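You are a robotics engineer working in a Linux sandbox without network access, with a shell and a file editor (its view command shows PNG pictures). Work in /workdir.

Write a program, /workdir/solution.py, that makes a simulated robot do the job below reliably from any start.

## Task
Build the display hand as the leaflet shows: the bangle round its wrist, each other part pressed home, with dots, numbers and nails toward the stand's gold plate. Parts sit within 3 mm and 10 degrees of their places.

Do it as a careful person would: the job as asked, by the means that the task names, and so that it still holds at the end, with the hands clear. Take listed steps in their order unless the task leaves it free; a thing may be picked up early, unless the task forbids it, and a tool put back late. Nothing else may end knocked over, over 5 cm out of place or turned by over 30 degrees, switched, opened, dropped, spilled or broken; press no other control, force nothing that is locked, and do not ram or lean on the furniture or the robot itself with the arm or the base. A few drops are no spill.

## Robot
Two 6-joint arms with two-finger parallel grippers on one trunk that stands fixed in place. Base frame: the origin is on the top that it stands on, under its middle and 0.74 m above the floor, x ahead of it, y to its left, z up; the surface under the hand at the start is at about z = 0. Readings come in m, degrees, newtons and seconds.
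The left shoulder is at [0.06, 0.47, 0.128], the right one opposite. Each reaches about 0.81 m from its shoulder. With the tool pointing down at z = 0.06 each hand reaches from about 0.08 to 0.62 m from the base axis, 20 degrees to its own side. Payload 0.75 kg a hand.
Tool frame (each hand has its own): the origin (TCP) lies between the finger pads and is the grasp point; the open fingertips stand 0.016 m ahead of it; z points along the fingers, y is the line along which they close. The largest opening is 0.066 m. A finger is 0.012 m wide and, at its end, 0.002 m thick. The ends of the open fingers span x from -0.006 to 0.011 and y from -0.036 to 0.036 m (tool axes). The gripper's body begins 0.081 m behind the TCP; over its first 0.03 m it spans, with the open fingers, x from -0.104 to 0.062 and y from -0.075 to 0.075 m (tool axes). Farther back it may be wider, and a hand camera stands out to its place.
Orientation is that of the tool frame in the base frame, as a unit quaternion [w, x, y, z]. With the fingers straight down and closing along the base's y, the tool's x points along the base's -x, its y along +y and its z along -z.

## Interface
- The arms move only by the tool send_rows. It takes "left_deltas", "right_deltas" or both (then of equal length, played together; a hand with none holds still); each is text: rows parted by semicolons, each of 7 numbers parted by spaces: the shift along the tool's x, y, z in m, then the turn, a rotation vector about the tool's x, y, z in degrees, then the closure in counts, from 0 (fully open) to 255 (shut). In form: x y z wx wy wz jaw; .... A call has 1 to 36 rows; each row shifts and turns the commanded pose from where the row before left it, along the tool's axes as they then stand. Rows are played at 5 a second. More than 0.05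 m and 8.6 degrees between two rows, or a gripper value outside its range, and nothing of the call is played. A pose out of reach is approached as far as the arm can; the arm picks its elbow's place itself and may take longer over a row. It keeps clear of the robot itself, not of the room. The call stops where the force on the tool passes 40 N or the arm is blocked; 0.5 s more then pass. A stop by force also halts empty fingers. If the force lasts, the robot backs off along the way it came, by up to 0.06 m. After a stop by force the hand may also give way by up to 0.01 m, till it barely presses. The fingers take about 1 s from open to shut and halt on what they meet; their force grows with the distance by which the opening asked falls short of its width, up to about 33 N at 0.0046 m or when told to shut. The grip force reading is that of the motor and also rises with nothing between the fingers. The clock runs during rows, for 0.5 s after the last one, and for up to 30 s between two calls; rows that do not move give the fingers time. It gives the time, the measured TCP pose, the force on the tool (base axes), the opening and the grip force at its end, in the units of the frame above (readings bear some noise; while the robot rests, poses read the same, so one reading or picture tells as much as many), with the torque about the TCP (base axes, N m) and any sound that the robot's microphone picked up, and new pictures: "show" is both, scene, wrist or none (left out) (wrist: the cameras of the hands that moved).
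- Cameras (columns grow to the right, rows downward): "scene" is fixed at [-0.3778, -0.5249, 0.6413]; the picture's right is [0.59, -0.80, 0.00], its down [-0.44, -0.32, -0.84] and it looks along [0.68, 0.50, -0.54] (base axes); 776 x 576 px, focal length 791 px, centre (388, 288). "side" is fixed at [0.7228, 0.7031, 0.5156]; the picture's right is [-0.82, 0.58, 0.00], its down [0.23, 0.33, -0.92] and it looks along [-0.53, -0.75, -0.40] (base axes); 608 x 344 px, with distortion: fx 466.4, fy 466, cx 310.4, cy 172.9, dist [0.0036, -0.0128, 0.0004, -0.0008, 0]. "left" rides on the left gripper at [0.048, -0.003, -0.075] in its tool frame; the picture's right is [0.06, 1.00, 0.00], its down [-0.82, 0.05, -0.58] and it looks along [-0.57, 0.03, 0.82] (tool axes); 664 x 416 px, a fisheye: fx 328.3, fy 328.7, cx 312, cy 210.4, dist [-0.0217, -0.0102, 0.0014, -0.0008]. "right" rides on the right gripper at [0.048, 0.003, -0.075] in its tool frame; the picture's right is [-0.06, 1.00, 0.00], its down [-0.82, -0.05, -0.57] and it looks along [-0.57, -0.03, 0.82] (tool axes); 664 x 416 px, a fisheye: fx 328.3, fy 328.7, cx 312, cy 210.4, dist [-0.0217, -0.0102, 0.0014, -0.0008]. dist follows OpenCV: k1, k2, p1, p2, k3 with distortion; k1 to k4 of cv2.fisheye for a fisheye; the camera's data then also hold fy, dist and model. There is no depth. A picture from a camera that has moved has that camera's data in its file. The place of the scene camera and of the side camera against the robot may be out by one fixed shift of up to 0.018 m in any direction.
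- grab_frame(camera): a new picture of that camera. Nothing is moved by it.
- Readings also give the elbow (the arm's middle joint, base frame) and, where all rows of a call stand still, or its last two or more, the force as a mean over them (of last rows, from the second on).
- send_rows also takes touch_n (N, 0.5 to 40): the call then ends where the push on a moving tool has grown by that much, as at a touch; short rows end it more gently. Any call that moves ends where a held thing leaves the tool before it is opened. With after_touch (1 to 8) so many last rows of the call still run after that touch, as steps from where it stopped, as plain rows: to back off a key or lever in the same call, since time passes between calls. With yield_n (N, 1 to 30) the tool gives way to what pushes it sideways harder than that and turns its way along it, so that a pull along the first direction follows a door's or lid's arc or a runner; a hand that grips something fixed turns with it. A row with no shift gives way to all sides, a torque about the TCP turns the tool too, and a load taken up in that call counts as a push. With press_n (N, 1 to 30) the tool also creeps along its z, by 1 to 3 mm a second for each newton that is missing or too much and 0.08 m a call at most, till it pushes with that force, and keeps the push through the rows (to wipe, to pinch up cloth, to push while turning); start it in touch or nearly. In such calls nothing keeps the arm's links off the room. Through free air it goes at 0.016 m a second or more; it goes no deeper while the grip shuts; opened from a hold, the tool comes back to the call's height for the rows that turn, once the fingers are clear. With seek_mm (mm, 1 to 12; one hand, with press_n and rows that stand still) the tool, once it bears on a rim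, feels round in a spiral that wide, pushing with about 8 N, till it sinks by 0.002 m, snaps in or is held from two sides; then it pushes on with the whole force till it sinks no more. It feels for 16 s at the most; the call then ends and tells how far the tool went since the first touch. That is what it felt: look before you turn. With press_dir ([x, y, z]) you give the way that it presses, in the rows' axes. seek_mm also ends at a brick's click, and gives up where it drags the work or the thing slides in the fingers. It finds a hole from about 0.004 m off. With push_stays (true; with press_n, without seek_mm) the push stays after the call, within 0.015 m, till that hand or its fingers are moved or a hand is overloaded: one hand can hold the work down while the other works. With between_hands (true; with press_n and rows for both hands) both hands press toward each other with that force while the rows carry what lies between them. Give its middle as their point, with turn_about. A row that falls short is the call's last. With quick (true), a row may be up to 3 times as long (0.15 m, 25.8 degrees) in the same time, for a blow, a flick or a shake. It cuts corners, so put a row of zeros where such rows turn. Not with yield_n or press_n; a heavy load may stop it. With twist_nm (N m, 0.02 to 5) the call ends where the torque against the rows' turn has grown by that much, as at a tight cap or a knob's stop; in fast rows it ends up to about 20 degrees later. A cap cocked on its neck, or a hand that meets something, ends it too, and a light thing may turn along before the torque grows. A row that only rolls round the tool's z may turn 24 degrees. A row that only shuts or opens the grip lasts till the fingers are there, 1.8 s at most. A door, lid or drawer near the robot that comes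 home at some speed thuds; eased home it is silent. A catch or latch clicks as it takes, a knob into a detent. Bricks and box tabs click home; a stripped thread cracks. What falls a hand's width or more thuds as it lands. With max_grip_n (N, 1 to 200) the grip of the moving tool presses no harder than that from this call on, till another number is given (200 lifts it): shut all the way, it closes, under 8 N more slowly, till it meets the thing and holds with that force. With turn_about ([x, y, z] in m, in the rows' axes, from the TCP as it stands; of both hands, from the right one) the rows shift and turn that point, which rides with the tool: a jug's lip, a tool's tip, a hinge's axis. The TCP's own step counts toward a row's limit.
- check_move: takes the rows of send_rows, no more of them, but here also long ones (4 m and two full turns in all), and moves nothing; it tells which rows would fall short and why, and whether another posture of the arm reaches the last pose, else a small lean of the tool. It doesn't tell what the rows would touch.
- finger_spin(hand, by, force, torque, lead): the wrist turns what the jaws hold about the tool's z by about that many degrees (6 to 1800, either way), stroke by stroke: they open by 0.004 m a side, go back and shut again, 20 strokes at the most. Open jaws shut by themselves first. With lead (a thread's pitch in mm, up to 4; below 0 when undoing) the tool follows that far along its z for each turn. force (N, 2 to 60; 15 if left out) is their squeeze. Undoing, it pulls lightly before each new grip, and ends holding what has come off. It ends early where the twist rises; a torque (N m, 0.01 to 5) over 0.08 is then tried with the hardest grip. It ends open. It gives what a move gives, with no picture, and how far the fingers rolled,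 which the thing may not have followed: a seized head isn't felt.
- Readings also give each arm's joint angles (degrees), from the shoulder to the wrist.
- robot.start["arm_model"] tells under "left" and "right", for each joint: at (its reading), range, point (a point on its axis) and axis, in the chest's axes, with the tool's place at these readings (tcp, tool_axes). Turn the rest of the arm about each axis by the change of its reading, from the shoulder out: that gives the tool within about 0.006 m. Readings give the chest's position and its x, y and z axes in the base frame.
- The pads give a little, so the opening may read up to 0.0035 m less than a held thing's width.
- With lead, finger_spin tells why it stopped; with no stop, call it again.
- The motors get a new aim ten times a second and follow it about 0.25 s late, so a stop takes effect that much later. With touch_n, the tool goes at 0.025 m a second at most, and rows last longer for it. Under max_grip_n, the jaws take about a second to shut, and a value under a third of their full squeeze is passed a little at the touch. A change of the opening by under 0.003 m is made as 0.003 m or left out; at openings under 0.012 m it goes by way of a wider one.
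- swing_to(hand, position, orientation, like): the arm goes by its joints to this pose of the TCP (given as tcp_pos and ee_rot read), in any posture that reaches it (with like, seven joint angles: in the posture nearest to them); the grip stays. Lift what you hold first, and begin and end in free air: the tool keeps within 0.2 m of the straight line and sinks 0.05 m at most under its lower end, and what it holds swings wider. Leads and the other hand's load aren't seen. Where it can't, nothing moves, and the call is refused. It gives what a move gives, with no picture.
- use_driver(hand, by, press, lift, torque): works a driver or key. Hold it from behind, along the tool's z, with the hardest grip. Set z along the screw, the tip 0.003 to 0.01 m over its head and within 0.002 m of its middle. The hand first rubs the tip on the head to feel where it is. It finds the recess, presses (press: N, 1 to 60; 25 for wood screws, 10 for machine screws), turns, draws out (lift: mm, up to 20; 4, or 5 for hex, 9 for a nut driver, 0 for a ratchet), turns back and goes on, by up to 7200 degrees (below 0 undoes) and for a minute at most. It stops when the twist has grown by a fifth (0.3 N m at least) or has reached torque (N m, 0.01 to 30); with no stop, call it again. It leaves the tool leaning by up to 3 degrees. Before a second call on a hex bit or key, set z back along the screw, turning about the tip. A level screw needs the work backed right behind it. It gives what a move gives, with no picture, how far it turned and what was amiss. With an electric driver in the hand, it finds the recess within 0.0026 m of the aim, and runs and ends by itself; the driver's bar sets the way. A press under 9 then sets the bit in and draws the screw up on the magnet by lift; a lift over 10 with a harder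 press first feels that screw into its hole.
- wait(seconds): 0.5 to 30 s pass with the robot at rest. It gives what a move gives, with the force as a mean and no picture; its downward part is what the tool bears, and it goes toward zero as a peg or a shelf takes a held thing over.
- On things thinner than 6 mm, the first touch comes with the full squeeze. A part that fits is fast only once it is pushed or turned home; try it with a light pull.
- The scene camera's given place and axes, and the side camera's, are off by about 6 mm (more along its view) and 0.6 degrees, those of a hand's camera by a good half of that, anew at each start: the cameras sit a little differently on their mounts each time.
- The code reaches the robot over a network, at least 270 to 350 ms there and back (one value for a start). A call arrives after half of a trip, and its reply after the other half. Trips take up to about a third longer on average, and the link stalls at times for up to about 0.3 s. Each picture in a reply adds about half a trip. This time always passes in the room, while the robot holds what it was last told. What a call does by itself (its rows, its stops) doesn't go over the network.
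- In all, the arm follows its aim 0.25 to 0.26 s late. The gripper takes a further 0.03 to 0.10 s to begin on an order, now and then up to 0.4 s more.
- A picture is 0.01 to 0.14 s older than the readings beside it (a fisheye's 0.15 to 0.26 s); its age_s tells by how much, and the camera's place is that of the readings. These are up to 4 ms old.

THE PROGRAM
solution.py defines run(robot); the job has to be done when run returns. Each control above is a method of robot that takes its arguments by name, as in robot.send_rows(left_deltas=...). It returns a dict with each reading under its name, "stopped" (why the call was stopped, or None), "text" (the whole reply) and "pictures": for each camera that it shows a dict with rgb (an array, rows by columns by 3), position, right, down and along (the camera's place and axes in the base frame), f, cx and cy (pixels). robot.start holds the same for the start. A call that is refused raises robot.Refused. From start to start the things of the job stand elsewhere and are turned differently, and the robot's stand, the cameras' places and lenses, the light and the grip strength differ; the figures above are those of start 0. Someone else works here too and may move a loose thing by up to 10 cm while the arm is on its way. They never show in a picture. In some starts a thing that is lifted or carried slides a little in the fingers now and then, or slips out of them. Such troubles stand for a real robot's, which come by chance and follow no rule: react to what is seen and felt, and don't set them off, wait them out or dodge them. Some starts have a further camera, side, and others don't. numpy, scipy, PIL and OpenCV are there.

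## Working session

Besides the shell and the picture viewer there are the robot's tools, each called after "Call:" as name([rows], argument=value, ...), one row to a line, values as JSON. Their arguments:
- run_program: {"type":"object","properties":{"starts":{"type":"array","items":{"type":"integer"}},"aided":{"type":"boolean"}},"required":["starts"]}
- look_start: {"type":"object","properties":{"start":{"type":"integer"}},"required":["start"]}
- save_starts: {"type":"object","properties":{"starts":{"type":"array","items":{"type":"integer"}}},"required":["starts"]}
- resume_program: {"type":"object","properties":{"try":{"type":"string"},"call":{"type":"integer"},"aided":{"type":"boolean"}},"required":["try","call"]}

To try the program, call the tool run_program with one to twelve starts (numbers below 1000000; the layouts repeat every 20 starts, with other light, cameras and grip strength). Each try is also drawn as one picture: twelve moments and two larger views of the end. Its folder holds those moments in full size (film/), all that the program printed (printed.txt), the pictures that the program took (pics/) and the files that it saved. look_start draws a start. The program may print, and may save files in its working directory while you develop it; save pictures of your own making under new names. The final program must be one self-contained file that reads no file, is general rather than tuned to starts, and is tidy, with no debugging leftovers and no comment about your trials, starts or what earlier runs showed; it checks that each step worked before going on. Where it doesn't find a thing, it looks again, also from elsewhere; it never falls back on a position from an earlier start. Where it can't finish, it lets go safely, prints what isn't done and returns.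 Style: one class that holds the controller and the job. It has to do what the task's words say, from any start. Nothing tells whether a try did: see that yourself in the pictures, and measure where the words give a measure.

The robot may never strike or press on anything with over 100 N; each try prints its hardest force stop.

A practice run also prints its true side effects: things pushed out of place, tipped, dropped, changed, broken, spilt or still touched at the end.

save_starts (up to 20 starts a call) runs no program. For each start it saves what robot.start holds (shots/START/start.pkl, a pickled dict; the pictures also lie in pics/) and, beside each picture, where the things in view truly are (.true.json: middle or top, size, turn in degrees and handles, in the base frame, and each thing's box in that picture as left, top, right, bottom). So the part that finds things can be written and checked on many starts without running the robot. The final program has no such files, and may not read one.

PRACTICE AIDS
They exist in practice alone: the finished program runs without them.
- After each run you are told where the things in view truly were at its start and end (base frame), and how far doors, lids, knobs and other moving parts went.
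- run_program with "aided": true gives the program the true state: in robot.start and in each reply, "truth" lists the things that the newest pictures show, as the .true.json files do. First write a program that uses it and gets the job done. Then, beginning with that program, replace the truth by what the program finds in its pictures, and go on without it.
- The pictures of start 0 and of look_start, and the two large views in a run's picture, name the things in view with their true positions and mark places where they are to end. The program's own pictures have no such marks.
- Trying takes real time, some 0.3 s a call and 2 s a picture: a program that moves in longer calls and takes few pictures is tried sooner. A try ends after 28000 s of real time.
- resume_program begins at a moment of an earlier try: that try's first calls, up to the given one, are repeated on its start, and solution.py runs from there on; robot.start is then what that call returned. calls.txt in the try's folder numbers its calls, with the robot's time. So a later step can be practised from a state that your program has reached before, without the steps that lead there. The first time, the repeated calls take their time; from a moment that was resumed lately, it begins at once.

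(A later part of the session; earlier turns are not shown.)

```bash
cd /workdir && ls && wc -l src/*.py && cat make.sh && cat src/a_geom.py src/b_models.py
```

```text
__pycache__
ba.py
ba1.py
ba2.py
ba4.pkl
ba5.pkl
ba6.pkl
cm.py
collect.py
crop.py
dbg.py
dev.py
exp1.py
fake.py
fk2.py
jaw.py
jl.py
kin.py
make.sh
mdl0.py
mdl1.py
mont.py
notes.py
om.py
p008.pkl
pics
prog.py
prog007.py
rect.py
replay.py
runs
shots
solution.py
src
src_old
start0
t1.py
t10.py
t11.py
t12.py
t13.py
t14.py
t15.py
t16.py
t17.py
t18.py
t19.py
t2.py
t20.py
t21.py
t3.py
t4.py
t5.py
t6.py
t7.py
t8.py
t9.py
tl.py
unwrap.py
v
vis.py
  155 src/a_geom.py
  228 src/b_models.py
  247 src/c_vision.py
   24 src/d_misc.py
  467 src/e_core.py
  128 src/f_find.py
  219 src/f_job.py
   56 src/g_main.py
 1524 total
cd /workdir && cat src/*.py > prog.py
"""Builds the display hand: wrist, bangle and palm with the left arm, fingers and nails with the right.

The outlines of the parts and of the jaws are matched in the hand cameras' pictures. One Kalman
filter holds where every part is and how each arm's readings differ from where it truly stands.
"""
from itertools import combinations, product
from types import SimpleNamespace as Record

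import cv2
import numpy as np
from scipy.ndimage import gaussian_filter1d, uniform_filter1d
from scipy.optimize import linear_sum_assignment
from scipy.spatial import ConvexHull
from scipy.spatial.transform import Rotation

MM = 0.001
DEG = np.pi / 180


# ---------------------------------------------------------------- rigid motions

def frame(shift=(0, 0, 0), turn=(0, 0, 0)):
    pose = np.eye(4)
    pose[:3, :3] = cv2.Rodrigues(np.array(turn, float))[0]
    pose[:3, 3] = shift
    return pose


def from_axes(axes, position):
    return frame(position, Rotation.from_matrix(np.array(axes).T).as_rotvec())


def upright(x, y, z, yaw=0.0):
    return frame((x, y, z), (0, 0, yaw))


def pointing(azimuth, tilt=0.0, roll=0.0):
    """A tool that points down, its camera looking toward the azimuth, its tip swung ahead by tilt."""
    return (frame(turn=(0, 0, azimuth)) @ frame(turn=(roll, 0, 0))
            @ frame(turn=(0, np.pi - tilt, 0)))


def inverse(pose):
    back = np.eye(4)
    back[:3, :3] = pose[:3, :3].T
    back[:3, 3] = -pose[:3, :3].T @ pose[:3, 3]
    return back


def apply(pose, points):
    return np.asarray(points) @ pose[:3, :3].T + pose[:3, 3]


def moved(pose, step):
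    """The pose after a shift and a turn along its own axes."""
    return pose @ frame(step[:3], step[3:])


def step_to(start, end):
    between = inverse(start) @ end
    return np.r_[between[:3, 3], cv2.Rodrigues(between[:3, :3])[0].ravel()]


def shifted(pose, shift):
    return frame(shift) @ pose


def adjoint(pose):
    turn, (x, y, z) = pose[:3, :3], pose[:3, 3]
    result = np.zeros((6, 6))
    result[:3, :3] = result[3:, 3:] = turn
    result[:3, 3:] = np.array([[0, -z, y], [z, 0, -x], [-y, x, 0]]) @ turn
    return result


def yaw_of(pose):
    return np.arctan2(pose[1, 0], pose[0, 0])


def wrapped(angle, period=2 * np.pi):
    return (angle + period / 2) % period - period / 2


def unit(vectors):
    return vectors / np.maximum(np.linalg.norm(vectors, axis=-1, keepdims=True), 1e-12)


def doubt(*sigmas):
    """A pose's covariance from three deviations in mm and three in degrees."""
    return np.diag(np.square(np.array(sigmas) * ([MM] * 3 + [DEG] * 3)))


# ---------------------------------------------------------------- the arms

JOINTS = [0, 1, 3, 4, 5, 6]
STIFFNESS = np.array([43.0, 265.0, 227.0, 10.0, 37.0, 10.0])  # N m per radian
LAG_RISING = np.array([0.17, -0.2, 0.1, 0.27, 0.1, 0.3]) * DEG  # command less reading
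LAG_FALLING = np.array([-0.17, -1.35, -0.95, -0.27, -0.3, -0.3]) * DEG
JOINT_ERROR = np.array([1.0, 0.7, 0.7, 3.0, 2.5, 3.0]) * DEG  # of the readings
OPENING = 0.066


def chain_of(start, hand):
    """The arm's joint axes and its tool, seen from its shoulder."""
    model = start["arm_model"][hand]
    chest = from_axes(start["chest axes"], start["chest position"])
    points = apply(chest, np.array(model["point"])[JOINTS])
    shoulder = frame(points[1])
    return Record(
        shoulder=shoulder, points=points - points[1],
        axes=unit(np.array(model["axis"])[JOINTS] @ chest[:3, :3].T),
        rest=np.array(model["at"])[JOINTS] * DEG, limits=np.array(model["range"])[JOINTS] * DEG,
        tool=inverse(shoulder) @ chest @ from_axes(model["tool_axes"], model["tcp"]))


def forward(chain, joints):
    """The tool's pose from the shoulder, and its steps along its own axes for each joint."""
    link = np.eye(4)
    points, axes = [], []
    for point, axis, angle in zip(chain.points, chain.axes, joints - chain.rest):
        points.append(apply(link, point))
        axes.append(link[:3, :3] @ axis)
        hinge = frame(turn=axis * angle)
        hinge[:3, 3] = point - hinge[:3, :3] @ point
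        link = link @ hinge
    tool = link @ chain.tool
    rates = np.cross(axes, tool[:3, 3] - np.array(points))
    return tool, np.r_[(rates @ tool[:3, :3]).T, (np.array(axes) @ tool[:3, :3]).T]


def backward(chain, tool, seed=None):
    """Joint angles for a tool pose from the shoulder, elbow up; None if out of reach."""
    joints = seed
    if seed is None:
        wrist = apply(tool, (0, 0, -0.2))
        joints = np.array([chain.axes[0, 2] * np.arctan2(wrist[1], wrist[0]), 0.2, 1.4, 0, 1.4, 0])
        pose, rates = forward(chain, joints)
        joints[5] = rates[5, 5] * step_to(pose, tool)[5]
    for _ in range(14):
        pose, rates = forward(chain, joints)
        miss = step_to(pose, tool)
        if np.abs(miss).max() < 2e-5:
            return joints if seed is not None else np.r_[joints[:5], wrapped(joints[5])]
        change = np.linalg.solve(rates.T @ rates + 1e-7 * np.eye(6), rates.T @ miss)
        joints = joints + change / max(1.0, np.abs(change).max() / 0.5)
    return None


def allowed(chain, joints):
    """Away from the joints' stops, from a straight or folded elbow and from a straight wrist."""
    return (joints is not None and 24 * DEG < joints[2] < 150 * DEG and joints[4] > 15 * DEG
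            and np.all(joints > chain.limits[:, 0] + 5 * DEG)
            and np.all(joints < chain.limits[:, 1] - 5 * DEG))


# ---------------------------------------------------------------- shapes, in mm
# Every part has its origin on its seat, z up, its front toward -y and the thumb's side toward -x.

# How an edge shows, going outward: the weight of any change, then of more light, warmth and red.
CUES = np.array([[1, 0, 0, 0], [0, 1, 0, 0], [0, -1, 0, 0], [0, 0, 1, 0], [0, 0, -1, 0],
                 [0, 0, 0.7, 0.7], [0.5, 0, -0.5, -0.5]])
ANY, DARK, BRIGHT, PALE, WARM, GREEN, SKIN = range(7)
UNSEEN = -1

# A finger's length, its radii from foot to top, its nail tip's radius and its socket on the palm.
DIGITS = {
    "thumb": (30, (9.34, 8.91, 9.18, 8.47), 8.3, (-56, 0, 46)),
    "little": (34, (7.03, 6.74, 6.92, 6.41), 6.33, (31.5, 0, 84)),
    "index": (44, (7.95, 7.64, 7.96, 7.37), 7.22, (-31.5, 0, 84)),
    "ring": (50, (7.78, 7.42, 7.68, 7.06), 6.96, (10.5, 0, 84)),
    "middle": (57, (8.29, 7.96, 8.17, 7.56), 7.35, (-10.5, 0, 84)),
}
# Colours as warmth and redness, and the colour of each finger's nail on the leaflet.
TINTS = {"black": (0.03, 0.01), "skin": (0.33, 0.05), "jade": (-0.17, -0.55), "red": (0.9, 0.85),
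         "pink": (0.25, 0.58), "gold": (0.68, -0.32), "purple": (-0.15, 0.9), "teal": (-0.48, -0.52)}
POLISH = {"thumb": "red", "index": "pink", "middle": "gold", "ring": "purple", "little": "teal"}


def oval(z, a, b=None, power=2.0, x=0.0, y=0.0, corners=32):
    angle = np.arange(corners) * 2 * np.pi / corners
    circle = np.c_[np.cos(angle), np.sin(angle)]
    flat = np.sign(circle) * np.abs(circle) ** (2 / power) * (a, b or a) + (x, y)
    return np.c_[flat, np.full(corners, z)]


def oblong(z, a, b=None, x=0.0, y=0.0):
    flat = np.array([[1, 1], [-1, 1], [-1, -1], [1, -1]]) * (a, b or a) + (x, y)
    return np.c_[flat, np.full(4, z)]


def hull_of(points, skin=False):
    planes = ConvexHull(points, qhull_options="QJ").equations
    middle = (points.min(0) + points.max(0)) / 2
    return Record(planes=planes[np.unique(planes.round(3), axis=0, return_index=True)[1]],
                  corners=points, middle=middle, skin=skin,
                  radius=np.linalg.norm(points - middle, axis=1).max())


def loft(rings, cue, top=UNSEEN, foot=None, closed=False):
    """The mesh edges of a body skinned over a stack of rings; cue tells how its outline shows."""
    rings = np.array(rings, float) * MM
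    size = rings.shape[1]
    ahead = np.roll(rings, -1, 1)
    faces = unit(np.cross(ahead[1:] - rings[:-1], rings[1:] - ahead[:-1]))
    lid = np.tile([0.0, 0.0, 1.0], (1, size, 1))
    bands = np.r_[faces[-1:], faces, faces[:1]] if closed else np.r_[-lid, faces, lid]
    start, end, one, other = (np.concatenate(pair).reshape(-1, 3) for pair in (
        (rings, rings[:-1]), (ahead, rings[1:]), (bands[:-1], np.roll(faces, 1, 1)),
        (bands[1:], faces)))
    outline, crease = np.full(len(start), cue), np.full(len(start), UNSEEN)
    outline[:size] = cue if foot is None else foot
    crease[(len(rings) - 1) * size:len(rings) * size] = top
    blocks = [rings[:, np.arange(k, k + 5) % size] for k in range(0, size, 4)] if closed else [rings]
    return Record(start=start, end=end, one=one, other=other, out=one + other, outline=outline,
                  crease=crease, hulls=[hull_of(block.reshape(-1, 3), cue == SKIN) for block in blocks])


def lines(start, end, out, facing, cue):
    """Edges drawn on a face, seen from the side that it is facing."""
    count = len(start)
    facing = np.tile(np.array(facing, float), (count, 1))
    return Record(start=np.array(start) * MM, end=np.array(end) * MM, one=facing, other=facing,
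                  out=np.array(out, float), outline=np.full(count, UNSEEN),
                  crease=np.full(count, cue), hulls=[])


def patch(ring, cue):
    ahead = np.roll(ring, -1, 0)
    return lines(ring, ahead, np.cross(ahead - ring, (0, 0, 1)), (0, 0, 1), cue)


def big_peg(z):
    peg = loft([oblong(z, 10.16, 6.15), oblong(z + 14.3, 10.16, 6.15), oblong(z + 16, 8.9, 5.1)],
               BRIGHT, foot=UNSEEN)
    peg.outline[12:16] = UNSEEN
    return peg


def shape_of(*pieces):
    shape = Record(**{key: np.concatenate([getattr(piece, key) for piece in pieces]) for key in
                      ("start", "end", "one", "other", "out", "outline", "crease")})
    shape.piece = np.concatenate([np.full(len(p.start), i) for i, p in enumerate(pieces)])
    shape.hulls = [(i, hull) for i, piece in enumerate(pieces) for hull in piece.hulls]
    points = np.concatenate([shape.start + share * (shape.end - shape.start)
                             for share in (0, 0.25, 0.5, 0.75)])
    shape.cloud = points[np.unique((points / (3 * MM)).round(), axis=0, return_index=True)[1]]
    return shape


def stand_shape():
    body = [oval(z, 78.4 - inset, 56 - inset, 2.95, corners=64)
            for z, inset in ((0, 0.8), (15.4, 0), (17, 1.5), (18, 4))]
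    return shape_of(loft(body, DARK), big_peg(18), patch(oblong(18.15, 22.5, 5.6, y=-46.8), WARM))


def wrist_shape():
    body = [oval(z, a, b, 2.25, corners=40)
            for z, a, b in ((0, 27.8, 20.95), (20, 25.95, 19.2), (40, 26.2, 19.1))]
    return shape_of(loft(body, SKIN, top=BRIGHT), big_peg(40))


def bangle_shape():
    rings = [oval(6 + 6.1 * np.sin(a), 33.85 + 4.37 * np.cos(a) - 2.49 * np.sin(a) ** 2, corners=40)
             for a in np.linspace(-np.pi, np.pi, 13)]
    return shape_of(loft(rings, GREEN, closed=True))


def palm_shape():
    body = [oval(z, a, b, power, corners=40) for z, a, b, power in (
        (0, 25.7, 19, 2.33), (10, 29.4, 18.8, 2.33), (22, 34.8, 17.7, 2.57), (36, 38.7, 16, 2.81),
        (50, 41.1, 14.35, 2.81), (66, 42, 12.5, 3.8), (84, 42, 10.2, 4.74))]
    ball = [oval(z, a, b, x=x) for z, a, b, x in (
        (12, 14.2, 14.2, -27.1), (20, 16.5, 15, -35), (28, 17, 14, -43.2), (37, 13.9, 11.9, -52.1),
        (46, 10.3, 10.3, -56))]
    sockets = [patch(oblong(z - 0.4, 3.95, 3.15, x=x), DARK) for *_, (x, _, z) in DIGITS.values()]
    return shape_of(loft(body, SKIN, top=ANY), loft(ball, SKIN, top=ANY), *sockets)


def finger_shape(length, radii):
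    body = [oval(length * k / 3, radius) for k, radius in enumerate(radii)]
    upper = [oblong(length, 3.15, 2.35), oblong(length + 7.7, 3.1, 2.3)]
    lower = [oblong(-10.7, 3.6, 2.8), oblong(0, 3.7, 2.9)]
    return shape_of(loft(body, SKIN, top=ANY), loft(upper, PALE, foot=UNSEEN), loft(lower, UNSEEN))


def nail_shape(radius):
    body = [oval(0, radius - 0.1)] + [oval(12.3 + 10.5 * np.sin(a), radius * np.cos(a))
                                      for a in np.linspace(0, 1.5, 7)]
    plate = [oval(z, radius * wide, 2.05 * thick, y=1.5 - radius, corners=16) for z, wide, thick in
             zip(np.linspace(8.4, 34, 5), (0.41, 0.79, 0.74, 0.58, 0.05), (0.6, 1, 1, 0.8, 0.2))]
    return shape_of(loft(body, SKIN), loft(plate, ANY))


# The gripper in its tool frame. A jaw's sections: z, then x from and to, y from and to past the opening.
JAW = ((15.9, -2.8, 6.9, 0, 1.8), (-10, -12.3, 12.1, 2.6, 13.3), (-40, -23.3, 20, 5.7, 27),
       (-81, -30, 30, 5.7, 35))
PINCH = np.array([2.0, 0.0, 13.0]) * MM
TIPS = np.array([2.0, 0.0, 15.9]) * MM


def jaw_edges(width):
    """Tip, inner and outer edge of both jaws, as the hand's camera sees them."""
    half = width / MM / 2
    start = np.array([[5, half, 15.9], [-3.4, half + 0.2, 14.2], [11.3, half + 11.5, -6.1]])
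    end = np.array([[-0.8, half, 15.9], [-21.2, half + 5.1, -34.4], [7.2, half + 2.4, 14.6]])
    out = np.array([[0, -1, 0], [0, -1, 0], [1, 1, 1]])
    return shape_of(*(lines(start * flip, end * flip, out * flip, (0, 0, 0), DARK)
                      for flip in ((1, 1, 1), (1, -1, 1))))


def jaw_shadow(width, side):
    """A jaw's outline with a rim round it, for leaving it out of the picture."""
    corners = np.array([[-30, 6.6, -62], [-3.2, -0.6, 16.5], [7.6, -0.6, 16.5], [7.6, 2.2, 16.5],
                        [12.8, 14, -9.5], [14, 24, -23], [20, 90, -52], [-10, 90, -90]])
    return (corners + (0, width / MM / 2, 0)) * (1, side, 1) * MM


def gripper_hulls(width):
    half = width / MM / 2
    jaw = np.array([(x, half + y, z) for z, *span in JAW for x in span[:2] for y in span[2:]])
    boxes = [np.array(list(product(*span)), float) for span in (
        ((-104, 62), (-75, 75), (-170, -81)), ((30, 70), (-25, 25), (-90, -62)))]
    return [hull_of(points * MM) for points in (jaw, jaw * (1, -1, 1), *boxes)]


def mark_of(centre, size, beside, facing, cue, strength):
    """A mark that tells a part's front: points on it and on either side of it."""
    points = np.array(list(product(*[np.linspace(-1, 1, 5)] * 3))) * size + centre
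    return Record(points=np.array([points, points + beside, points - beside]) * MM,
                  facing=np.array(facing), cue=cue, strength=strength)


def part_list():
    """For each part: its looks, what it goes on and where, how deep, and where it is pinched."""
    parts = {}

    def add(name, kind, shape, tint, spots, mark, floor, host=None, seat=(0, 0, 0), depth=0,
            pinches=(), width=0):
        parts[name] = Record(
            kind=kind, shape=shape, tint=np.array(TINTS[tint]), spots=np.array(spots) * MM, mark=mark,
            floor=floor * MM, host=host, seat=frame(np.array(seat) * MM), depth=depth * MM,
            pinches=np.array(pinches) * MM, width=width * MM)

    add("stand", "stand", stand_shape(), "black", oval(18, 62, 32, corners=8),
        mark_of((0, -46.8, 18), (7, 3, 0), (33, 0, 0), (0, 0, 1), WARM, 0.13), 0)
    add("wrist", "wrist", wrist_shape(), "skin", oval(30, 19, 12, corners=6),
        mark_of((0, -19.6, 28), (2, 0, 2), (9, 0, 0), (0, -1, 0), WARM, 0.13), 4,
        "stand", (0, 0, 18), 16, [(0, 0, 45.5)], 12.3)
    add("bangle", "bangle", bangle_shape(), "jade", oval(6, 33.85, corners=8), None, 4,
        "stand", (0, 0, 18), 56, [(0, 33.85, 7.8), (0, -33.85, 7.8)], 8.7)
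    add("palm", "palm", palm_shape(), "skin", [(0, 0, 20), (-25, 0, 60), (25, 0, 60), (-48, 0, 33)],
        None, 4, "wrist", (0, 0, 40), 16, [(0, 0, 72)], 24)
    for name, (length, radii, _, socket) in DIGITS.items():
        add(name, "finger", finger_shape(length, radii), "skin", [(0, 0, 3), (0, 0, length / 3)],
            mark_of((0, -radii[0] + 0.4, 8), (2.5, 0, 2.8), (0, 0, 6.3), (0, -1, 0), DARK, 0.07), 17,
            "palm", socket, 11, [(0, 0, length - 9), (0, 0, length - 5)], 2 * radii[3] + 0.3)
    for name, (length, _, radius, _) in DIGITS.items():
        add(name + " nail", "nail", nail_shape(radius), POLISH[name],
            [(x, 1 - radius, z) for x in (-1.5, 1.5) for z in (22, 27)], None, 4,
            name, (0, 0, length), 8, [(0, 0, 10)], 2 * radius + 0.4)
    return parts


def rests_of(part):
    """The poses in which a part may stand, seen from the table beneath it."""
    turns = {"stand": range(0, 360, 15), "wrist": range(0, 180, 20), "palm": range(0, 360, 15),
             "nail": range(0, 360, 45)}.get(part.kind, [90])
    return [upright(0, 0, part.floor, turn * DEG) for turn in turns]


def grasps_of(part):
    """The poses that the jaws may take on a part, each with how awkward it is."""
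    tilts, rolls = (0, 6, 12, 19, 26, 34), (0,)
    azimuths = range(0, 360, 15) if part.kind in ("finger", "nail") else (0, 180)
    if part.kind == "palm":
        rolls = (0, -7, 7)
    for pinch, azimuth, tilt, roll in product(part.pinches, azimuths, tilts, rolls):
        awkward = ((tilt - 5) / 20) ** 2 + abs(roll) / 3 + (pinch[2] - part.pinches[0, 2]) / (5 * MM)
        if part.kind == "bangle":
            roll = -20 * np.sign(pinch[1]) * np.cos(azimuth * DEG)
        yield awkward, frame(pinch) @ pointing(azimuth * DEG, tilt * DEG, roll * DEG) @ frame(-PINCH)
```

```bash
cd /workdir && cat src/c_vision.py src/d_misc.py
```

```text
# ---------------------------------------------------------------- pictures

def view_of(picture):
    rgb = cv2.GaussianBlur(picture["rgb"].astype(np.float32), (0, 0), 0.7)
    red, green, blue = np.moveaxis(rgb, 2, 0)
    light = 0.3 * red + 0.5 * green + 0.2 * blue
    tones = np.dstack([light, (red - blue) / (light + 15), (red - 2 * green + blue) / (light + 15)])
    soft = cv2.GaussianBlur(tones, (0, 0), 2)
    scale = np.dstack([2 / (soft[..., 0] + 25), np.full(light.shape + (2,), 2.0)]).astype(np.float32)
    return Record(
        rgb=rgb, tones=tones, slopes=[np.gradient(soft, axis=axis) * scale for axis in (1, 0)],
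        focal=np.array([picture["f"], picture["fy"]]), bend=np.array(picture["dist"][:4]),
        centre=np.array([picture["cx"], picture["cy"]]), size=np.array(light.shape[::-1]),
        hidden=np.zeros(light.shape, np.uint8))


def project(view, points):
    """Fisheye pixels of points in the camera's frame."""
    aside = np.maximum(np.hypot(points[..., 0], points[..., 1]), 1e-9)
    angle = np.arctan2(aside, points[..., 2])
    bent = angle * np.polyval(np.r_[view.bend[::-1], 1], np.minimum(angle ** 2, 2))
    return points[..., :2] * (bent / aside)[..., None] * view.focal + view.centre


def rays_of(view, pixels):
    flat = (np.asarray(pixels, float) - view.centre) / view.focal
    angle = bent = np.maximum(np.linalg.norm(flat, axis=-1, keepdims=True), 1e-9)
    for _ in range(8):
        angle = bent / np.polyval(np.r_[view.bend[::-1], 1], angle ** 2)
    return np.concatenate([flat * np.sin(angle) / bent, np.cos(angle)], -1)


def lookup(image, pixels):
    return cv2.remap(image, np.asarray(pixels, np.float32), None, cv2.INTER_LINEAR,
                     borderMode=cv2.BORDER_REPLICATE)


def in_sight(view, pixels):
    column, row = np.moveaxis(np.clip(pixels.round().astype(int), 0, view.size - 1), -1, 0)
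    return (np.all((pixels > 3) & (pixels < view.size - 4), -1) & (view.hidden[row, column] == 0)
            & (np.linalg.norm(pixels - view.centre, axis=-1) < 330))


def pierced(hull, eye, points):
    """For the rays from an eye through points: how far past each one they enter a convex body."""
    length = np.linalg.norm(points - eye, axis=1)
    rays = (points - eye) / length[:, None]
    toward = hull.middle - eye
    past = np.full(len(points), np.inf)
    near = toward @ toward - (rays @ toward) ** 2 < (hull.radius + MM) ** 2
    if near.any():
        rate = rays[near] @ hull.planes[:, :3].T
        at = (0.4 * MM - hull.planes @ np.r_[eye, 1]) / np.where(rate == 0, 1e-9, rate)
        enter, leave = np.where(rate < 0, at, -1).max(1), np.where(rate >= 0, at, 9).min(1)
        past[near] = np.where((enter < leave) & (leave > 0), enter - length[near], np.inf)
    return past


def showing(shape, pose, others, points, piece, skin):
    """Which points of a shape are neither hidden nor, being skin, seen against more skin."""
    clear = np.ones(len(points), bool)
    for other, place in [(shape, pose)] + others:
        back = inverse(place)
        local = apply(back @ pose, points)
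        for number, hull in other.hulls:
            past = pierced(hull, back[:3, 3], local)
            lost = (past < -2 * MM) | (past < 1) & skin & hull.skin
            clear &= ~lost | (other is shape) & (piece == number)
    return clear


def outline(view, shape, pose, others, gap=3.0):
    """Points along those edges of a shape that the camera sees, a gap of pixels apart."""
    sight = inverse(pose)[:3, 3] - shape.start
    one, other = (np.sum(normal * sight, 1) >= 0 for normal in (shape.one, shape.other))
    cue = np.where(one != other, shape.outline, UNSEEN)
    cue = np.where((cue == UNSEEN) & (one | other), shape.crease, cue)
    edge = np.flatnonzero(cue != UNSEEN)
    ends = project(view, apply(pose, [shape.start[edge], shape.end[edge]]))
    length = np.minimum(np.linalg.norm(ends[1] - ends[0], axis=1), 400)
    marks = np.arange(gap / 2, length.sum(), gap)
    index = np.searchsorted(length.cumsum(), marks)
    edge, share = edge[index], (length.cumsum()[index] - marks) / length[index]
    along = shape.end[edge] - shape.start[edge]
    points = shape.end[edge] - share[:, None] * along
    keep = in_sight(view, project(view, apply(pose, points)))
    keep[keep] = showing(shape, pose, others, points[keep], shape.piece[edge[keep]],
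                         cue[edge[keep]] == SKIN)
    out = shape.out[edge]
    crease = (one & other)[edge] & np.any(shape.one != shape.other, 1)[edge]
    out[crease] = shape.one[edge[crease]] * (1, 1, 0)
    return Record(points=points[keep], along=along[keep], out=out[keep], cue=cue[edge[keep]])


def drawn(view, edges, pose):
    """The edge points' pixels, their outward normals and their motion with a step of the pose."""
    points = apply(pose, edges.points)
    pixels = project(view, points)
    rates = np.stack([project(view, points + 1e-5 * axis) - pixels for axis in pose[:3, :3].T], -1)
    rates /= 1e-5
    normals = unit(np.einsum("nij,nj->ni", rates, edges.along))[:, ::-1] * (1, -1)
    normals *= np.where(np.einsum("ni,nij,nj->n", normals, rates, edges.out) < 0, -1, 1)[:, None]
    return pixels, normals, np.concatenate([rates, np.cross(edges.points[:, None], rates)], -1)


def contrast(change, cue):
    """How well changes of tone (points by tries by 3) agree with each point's cue."""
    size = np.sqrt(np.square(change) @ np.array([1, 1, 3], np.float32))
    return CUES[cue, :1] * size + np.einsum("nmk,nk->nm", change, CUES[cue, 1:])


def nearest_edges(view, pixels, normals, cue, reach):
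    """For each point: how far along its normal the likeliest edge lies, and how clear that is."""
    steps = np.arange(-reach - 3, reach + 3.1, 0.5)
    line = pixels[:, None] + normals[:, None] * steps[:, None]
    tones = sum(lookup(view.tones, line + k * normals[:, None, ::-1] * (1, -1)) for k in (-1, 0, 1)) / 3
    change = 2 * gaussian_filter1d(tones, 1.5, axis=1, order=1)
    change[..., 0] /= uniform_filter1d(tones[..., 0], 9, axis=1) + 25
    fit = contrast(change, cue)
    before, here, after = fit[:, :-2], fit[:, 1:-1], fit[:, 2:]
    steps = steps[1:-1]
    peaks = (here >= before) & (here > after) & (here > 0) & (np.abs(steps) <= reach)
    score = np.sqrt(here * peaks) * np.exp(-0.5 * (steps / (0.8 * reach)) ** 2)
    best = np.arange(len(pixels)), score.argmax(1)
    bow = np.minimum(before + after - 2 * here, -1e-9)[best]
    offsets = steps[best[1]] + 0.5 * np.clip(0.5 * (before - after)[best] / bow, -1, 1)
    return offsets, np.clip((here[best] - 0.012) / 0.04, 0, 1) * peaks[best]


def evidence(view, drawing, cue, steps):
    """How well a drawn outline lies on edges after each of some small steps of its pose."""
    pixels, normals, rates = drawing
    spots = (pixels[:, None] + np.swapaxes(rates @ steps.T, 1, 2)).astype(np.float32)
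    change = sum(lookup(slope, spots) * part[:, None, None].astype(np.float32)
                 for slope, part in zip(view.slopes, normals.T))
    return np.tanh(np.maximum(contrast(change, cue), 0) / 0.05).mean(0)


def thinned(edges, most):
    few = slice(None, None, len(edges.cue) // most + 1)
    return Record(**{key: value[few] for key, value in vars(edges).items()})


def rough_fit(view, edges, pose, prior, spread):
    """The pose near this one whose outline lies best on edges, by a narrowing random search."""
    drawing = drawn(view, edges, pose)
    metric = np.einsum("nij,nik->jk", drawing[2], drawing[2]) / len(edges.cue)
    stiffness = np.linalg.inv(spread)
    random = np.random.default_rng(0)
    best = np.zeros((1, 6))
    for width in (60, 10, 5, 2.5):
        root = np.linalg.cholesky(np.linalg.inv(stiffness / 1.5 + metric / width ** 2))
        tries = np.r_[best, best[random.integers(len(best), size=400)]
                      + random.normal(size=(400, 6)) @ root.T]
        away = tries + step_to(prior, pose)
        cost = 0.004 * np.sum(away @ stiffness * away, 1) - evidence(view, drawing, edges.cue, tries)
        best = tries[np.argsort(cost)[:16]]
    return moved(pose, best[0])


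def fine_fit(view, edges, pose, prior, spread, reaches):
    """Pulls the outline onto the edges. It may also lie a little outside or inside them all round."""
    stiffness = np.linalg.inv(spread)
    swell = 0.0
    for reach in reaches:
        pixels, normals, rates = drawn(view, edges, pose)
        offsets, clear = nearest_edges(view, pixels + swell * normals, normals, edges.cue, reach)
        slope = np.c_[np.einsum("ni,nij->nj", normals, rates), np.ones(len(pixels))]
        offsets, step = offsets + swell, np.r_[np.zeros(6), swell]
        for scale in (reach, reach / 2, reach / 3):
            miss = offsets - slope @ step
            weight = clear / (1 + (miss / max(scale, 0.8)) ** 2) ** 2
            info, pull = (slope.T * weight) @ slope, (slope.T * weight) @ offsets
            info[6, 6] += 1 / 0.3 ** 2
            held = np.r_[stiffness @ step_to(prior, pose), 0]
            step = np.linalg.solve(info + np.pad(stiffness, (0, 1)), pull - held)
        fit = Record(
            at=pose, pose=moved(pose, step[:6]), count=len(pixels),
            info=info[:6, :6] - np.outer(info[6, :6], info[6, :6]) / info[6, 6],
            pull=pull[:6] - info[6, :6] * pull[6] / info[6, 6],
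            quality=np.mean(np.minimum(2 * clear, 1) * np.exp(-0.5 * (offsets - slope @ step) ** 2)))
        pose, swell = fit.pose, step[6]
    return fit


def match(view, shape, prior, spread, others):
    """Fits a shape's pose in the camera's frame to the picture; None if too little of it shows."""
    pose = prior
    edges = outline(view, shape, pose, others, 5.0)
    if len(edges.cue) < 8:
        return None
    rates = drawn(view, edges, pose)[2]
    if np.einsum("nij,jk,nik->n", rates, spread, rates).mean() > 3 ** 2:
        pose = rough_fit(view, thinned(edges, 80), pose, prior, spread)
    for reaches in ((5, 4), (3, 2, 2)):
        edges = outline(view, shape, pose, others)
        if len(edges.cue) < 12:
            return None
        fit = fine_fit(view, edges, pose, prior, spread, reaches)
        pose = fit.pose
    return fit


def colouring(view, part, points):
    """How like a part's own colour the picture is at points (spots by tries by 3) before the camera."""
    pixels = project(view, points)
    size = np.linalg.norm(part.tint)
    way = part.tint / size
    off = lookup(view.tones, pixels)[..., 1:] - part.tint
    off = np.hypot(off @ way / (0.1 + 0.4 * size), off @ (way[::-1] * (1, -1)) / (0.1 + 0.15 * size))
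    return np.mean(np.exp(-0.5 * off ** 2) * in_sight(view, pixels), 0)


def marking(view, mark, pose):
    """How plainly a mark shows: above 1 if it is there. Where it is out of sight, 0.5."""
    points = apply(pose, mark.points)
    pixels = project(view, points)
    if not in_sight(view, pixels).all() or unit(points[0].mean(0)) @ pose[:3, :3] @ mark.facing > -0.3:
        return 0.5
    tones = lookup(view.tones, pixels)
    level = tones / (tones[0, :, 0].mean() + 25, 1, 1) @ CUES[mark.cue, 1:]
    return (np.median(level[1:], 1).min() - np.percentile(level[0], 20)) / mark.strength


def scan(view, camera, part, rests, centre, radius, count):
    """The likeliest poses of a part that is in one of its rests somewhere round a point."""
    size = np.ptp(part.shape.cloud[:, :2], axis=0).max()
    cell = 24 * MM if size < 30 * MM else 39 * MM
    shifts = np.array(list(product(*[np.linspace(-cell / 2, cell / 2, 13)] * 2, [0])))
    back, found = inverse(camera), []
    for x, y in product(np.arange(-radius, radius + cell / 2, cell), repeat=2):
        for rest in rests if np.hypot(x, y) < radius + cell else []:
            place = shifted(rest, (centre[0] + x, centre[1] + y, 0))
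            colour = colouring(view, part, apply(back, apply(place, part.spots)[:, None] + shifts))
            if colour.max() < 0.3:
                continue
            edges = thinned(outline(view, part.shape, back @ place, []), 60)
            if len(edges.cue) > 10:
                score = np.sqrt(colour) * evidence(view, drawn(view, edges, back @ place), edges.cue,
                                                   np.c_[shifts @ rest[:3, :3], 0 * shifts])
                found.append((score.max(), shifted(place, shifts[score.argmax()])))
    best = []
    for score, pose in sorted(found, key=lambda option: -option[0]):
        if len(best) < count and score > 0.2 and all(
                np.abs(step_to(pose, other) / ([cell / 2] * 3 + [1] * 3)).max() > 1 for other in best):
            best.append(pose)
    return best
# ---------------------------------------------------------------- readings and distances

def tool_reading(reply, hand):
    turn = Rotation.from_quat(np.roll(reply[hand + "_ee_rot"], -1))
    return frame(reply[hand + "_tcp_pos"], turn.as_rotvec())


def camera_reading(picture):
    return from_axes([picture[key] for key in ("right", "down", "along")], picture["position"])


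def clearance(pose, bulk, cloud):
    """The least distance of convex bodies at a pose from a cloud of points and from the trays."""
    least = 0.05
    for hull, place in bulk:
        place = pose @ place
        near = cloud[np.sum((cloud - apply(place, hull.middle)) ** 2, 1) < (hull.radius + least) ** 2]
        if len(near):
            depth = apply(inverse(place), near) @ hull.planes[:, :3].T + hull.planes[:, 3]
            least = min(least, depth.max(1).min())
        least = min(least, apply(place, hull.corners)[:, 2].min() - FLOOR)
    return least
```

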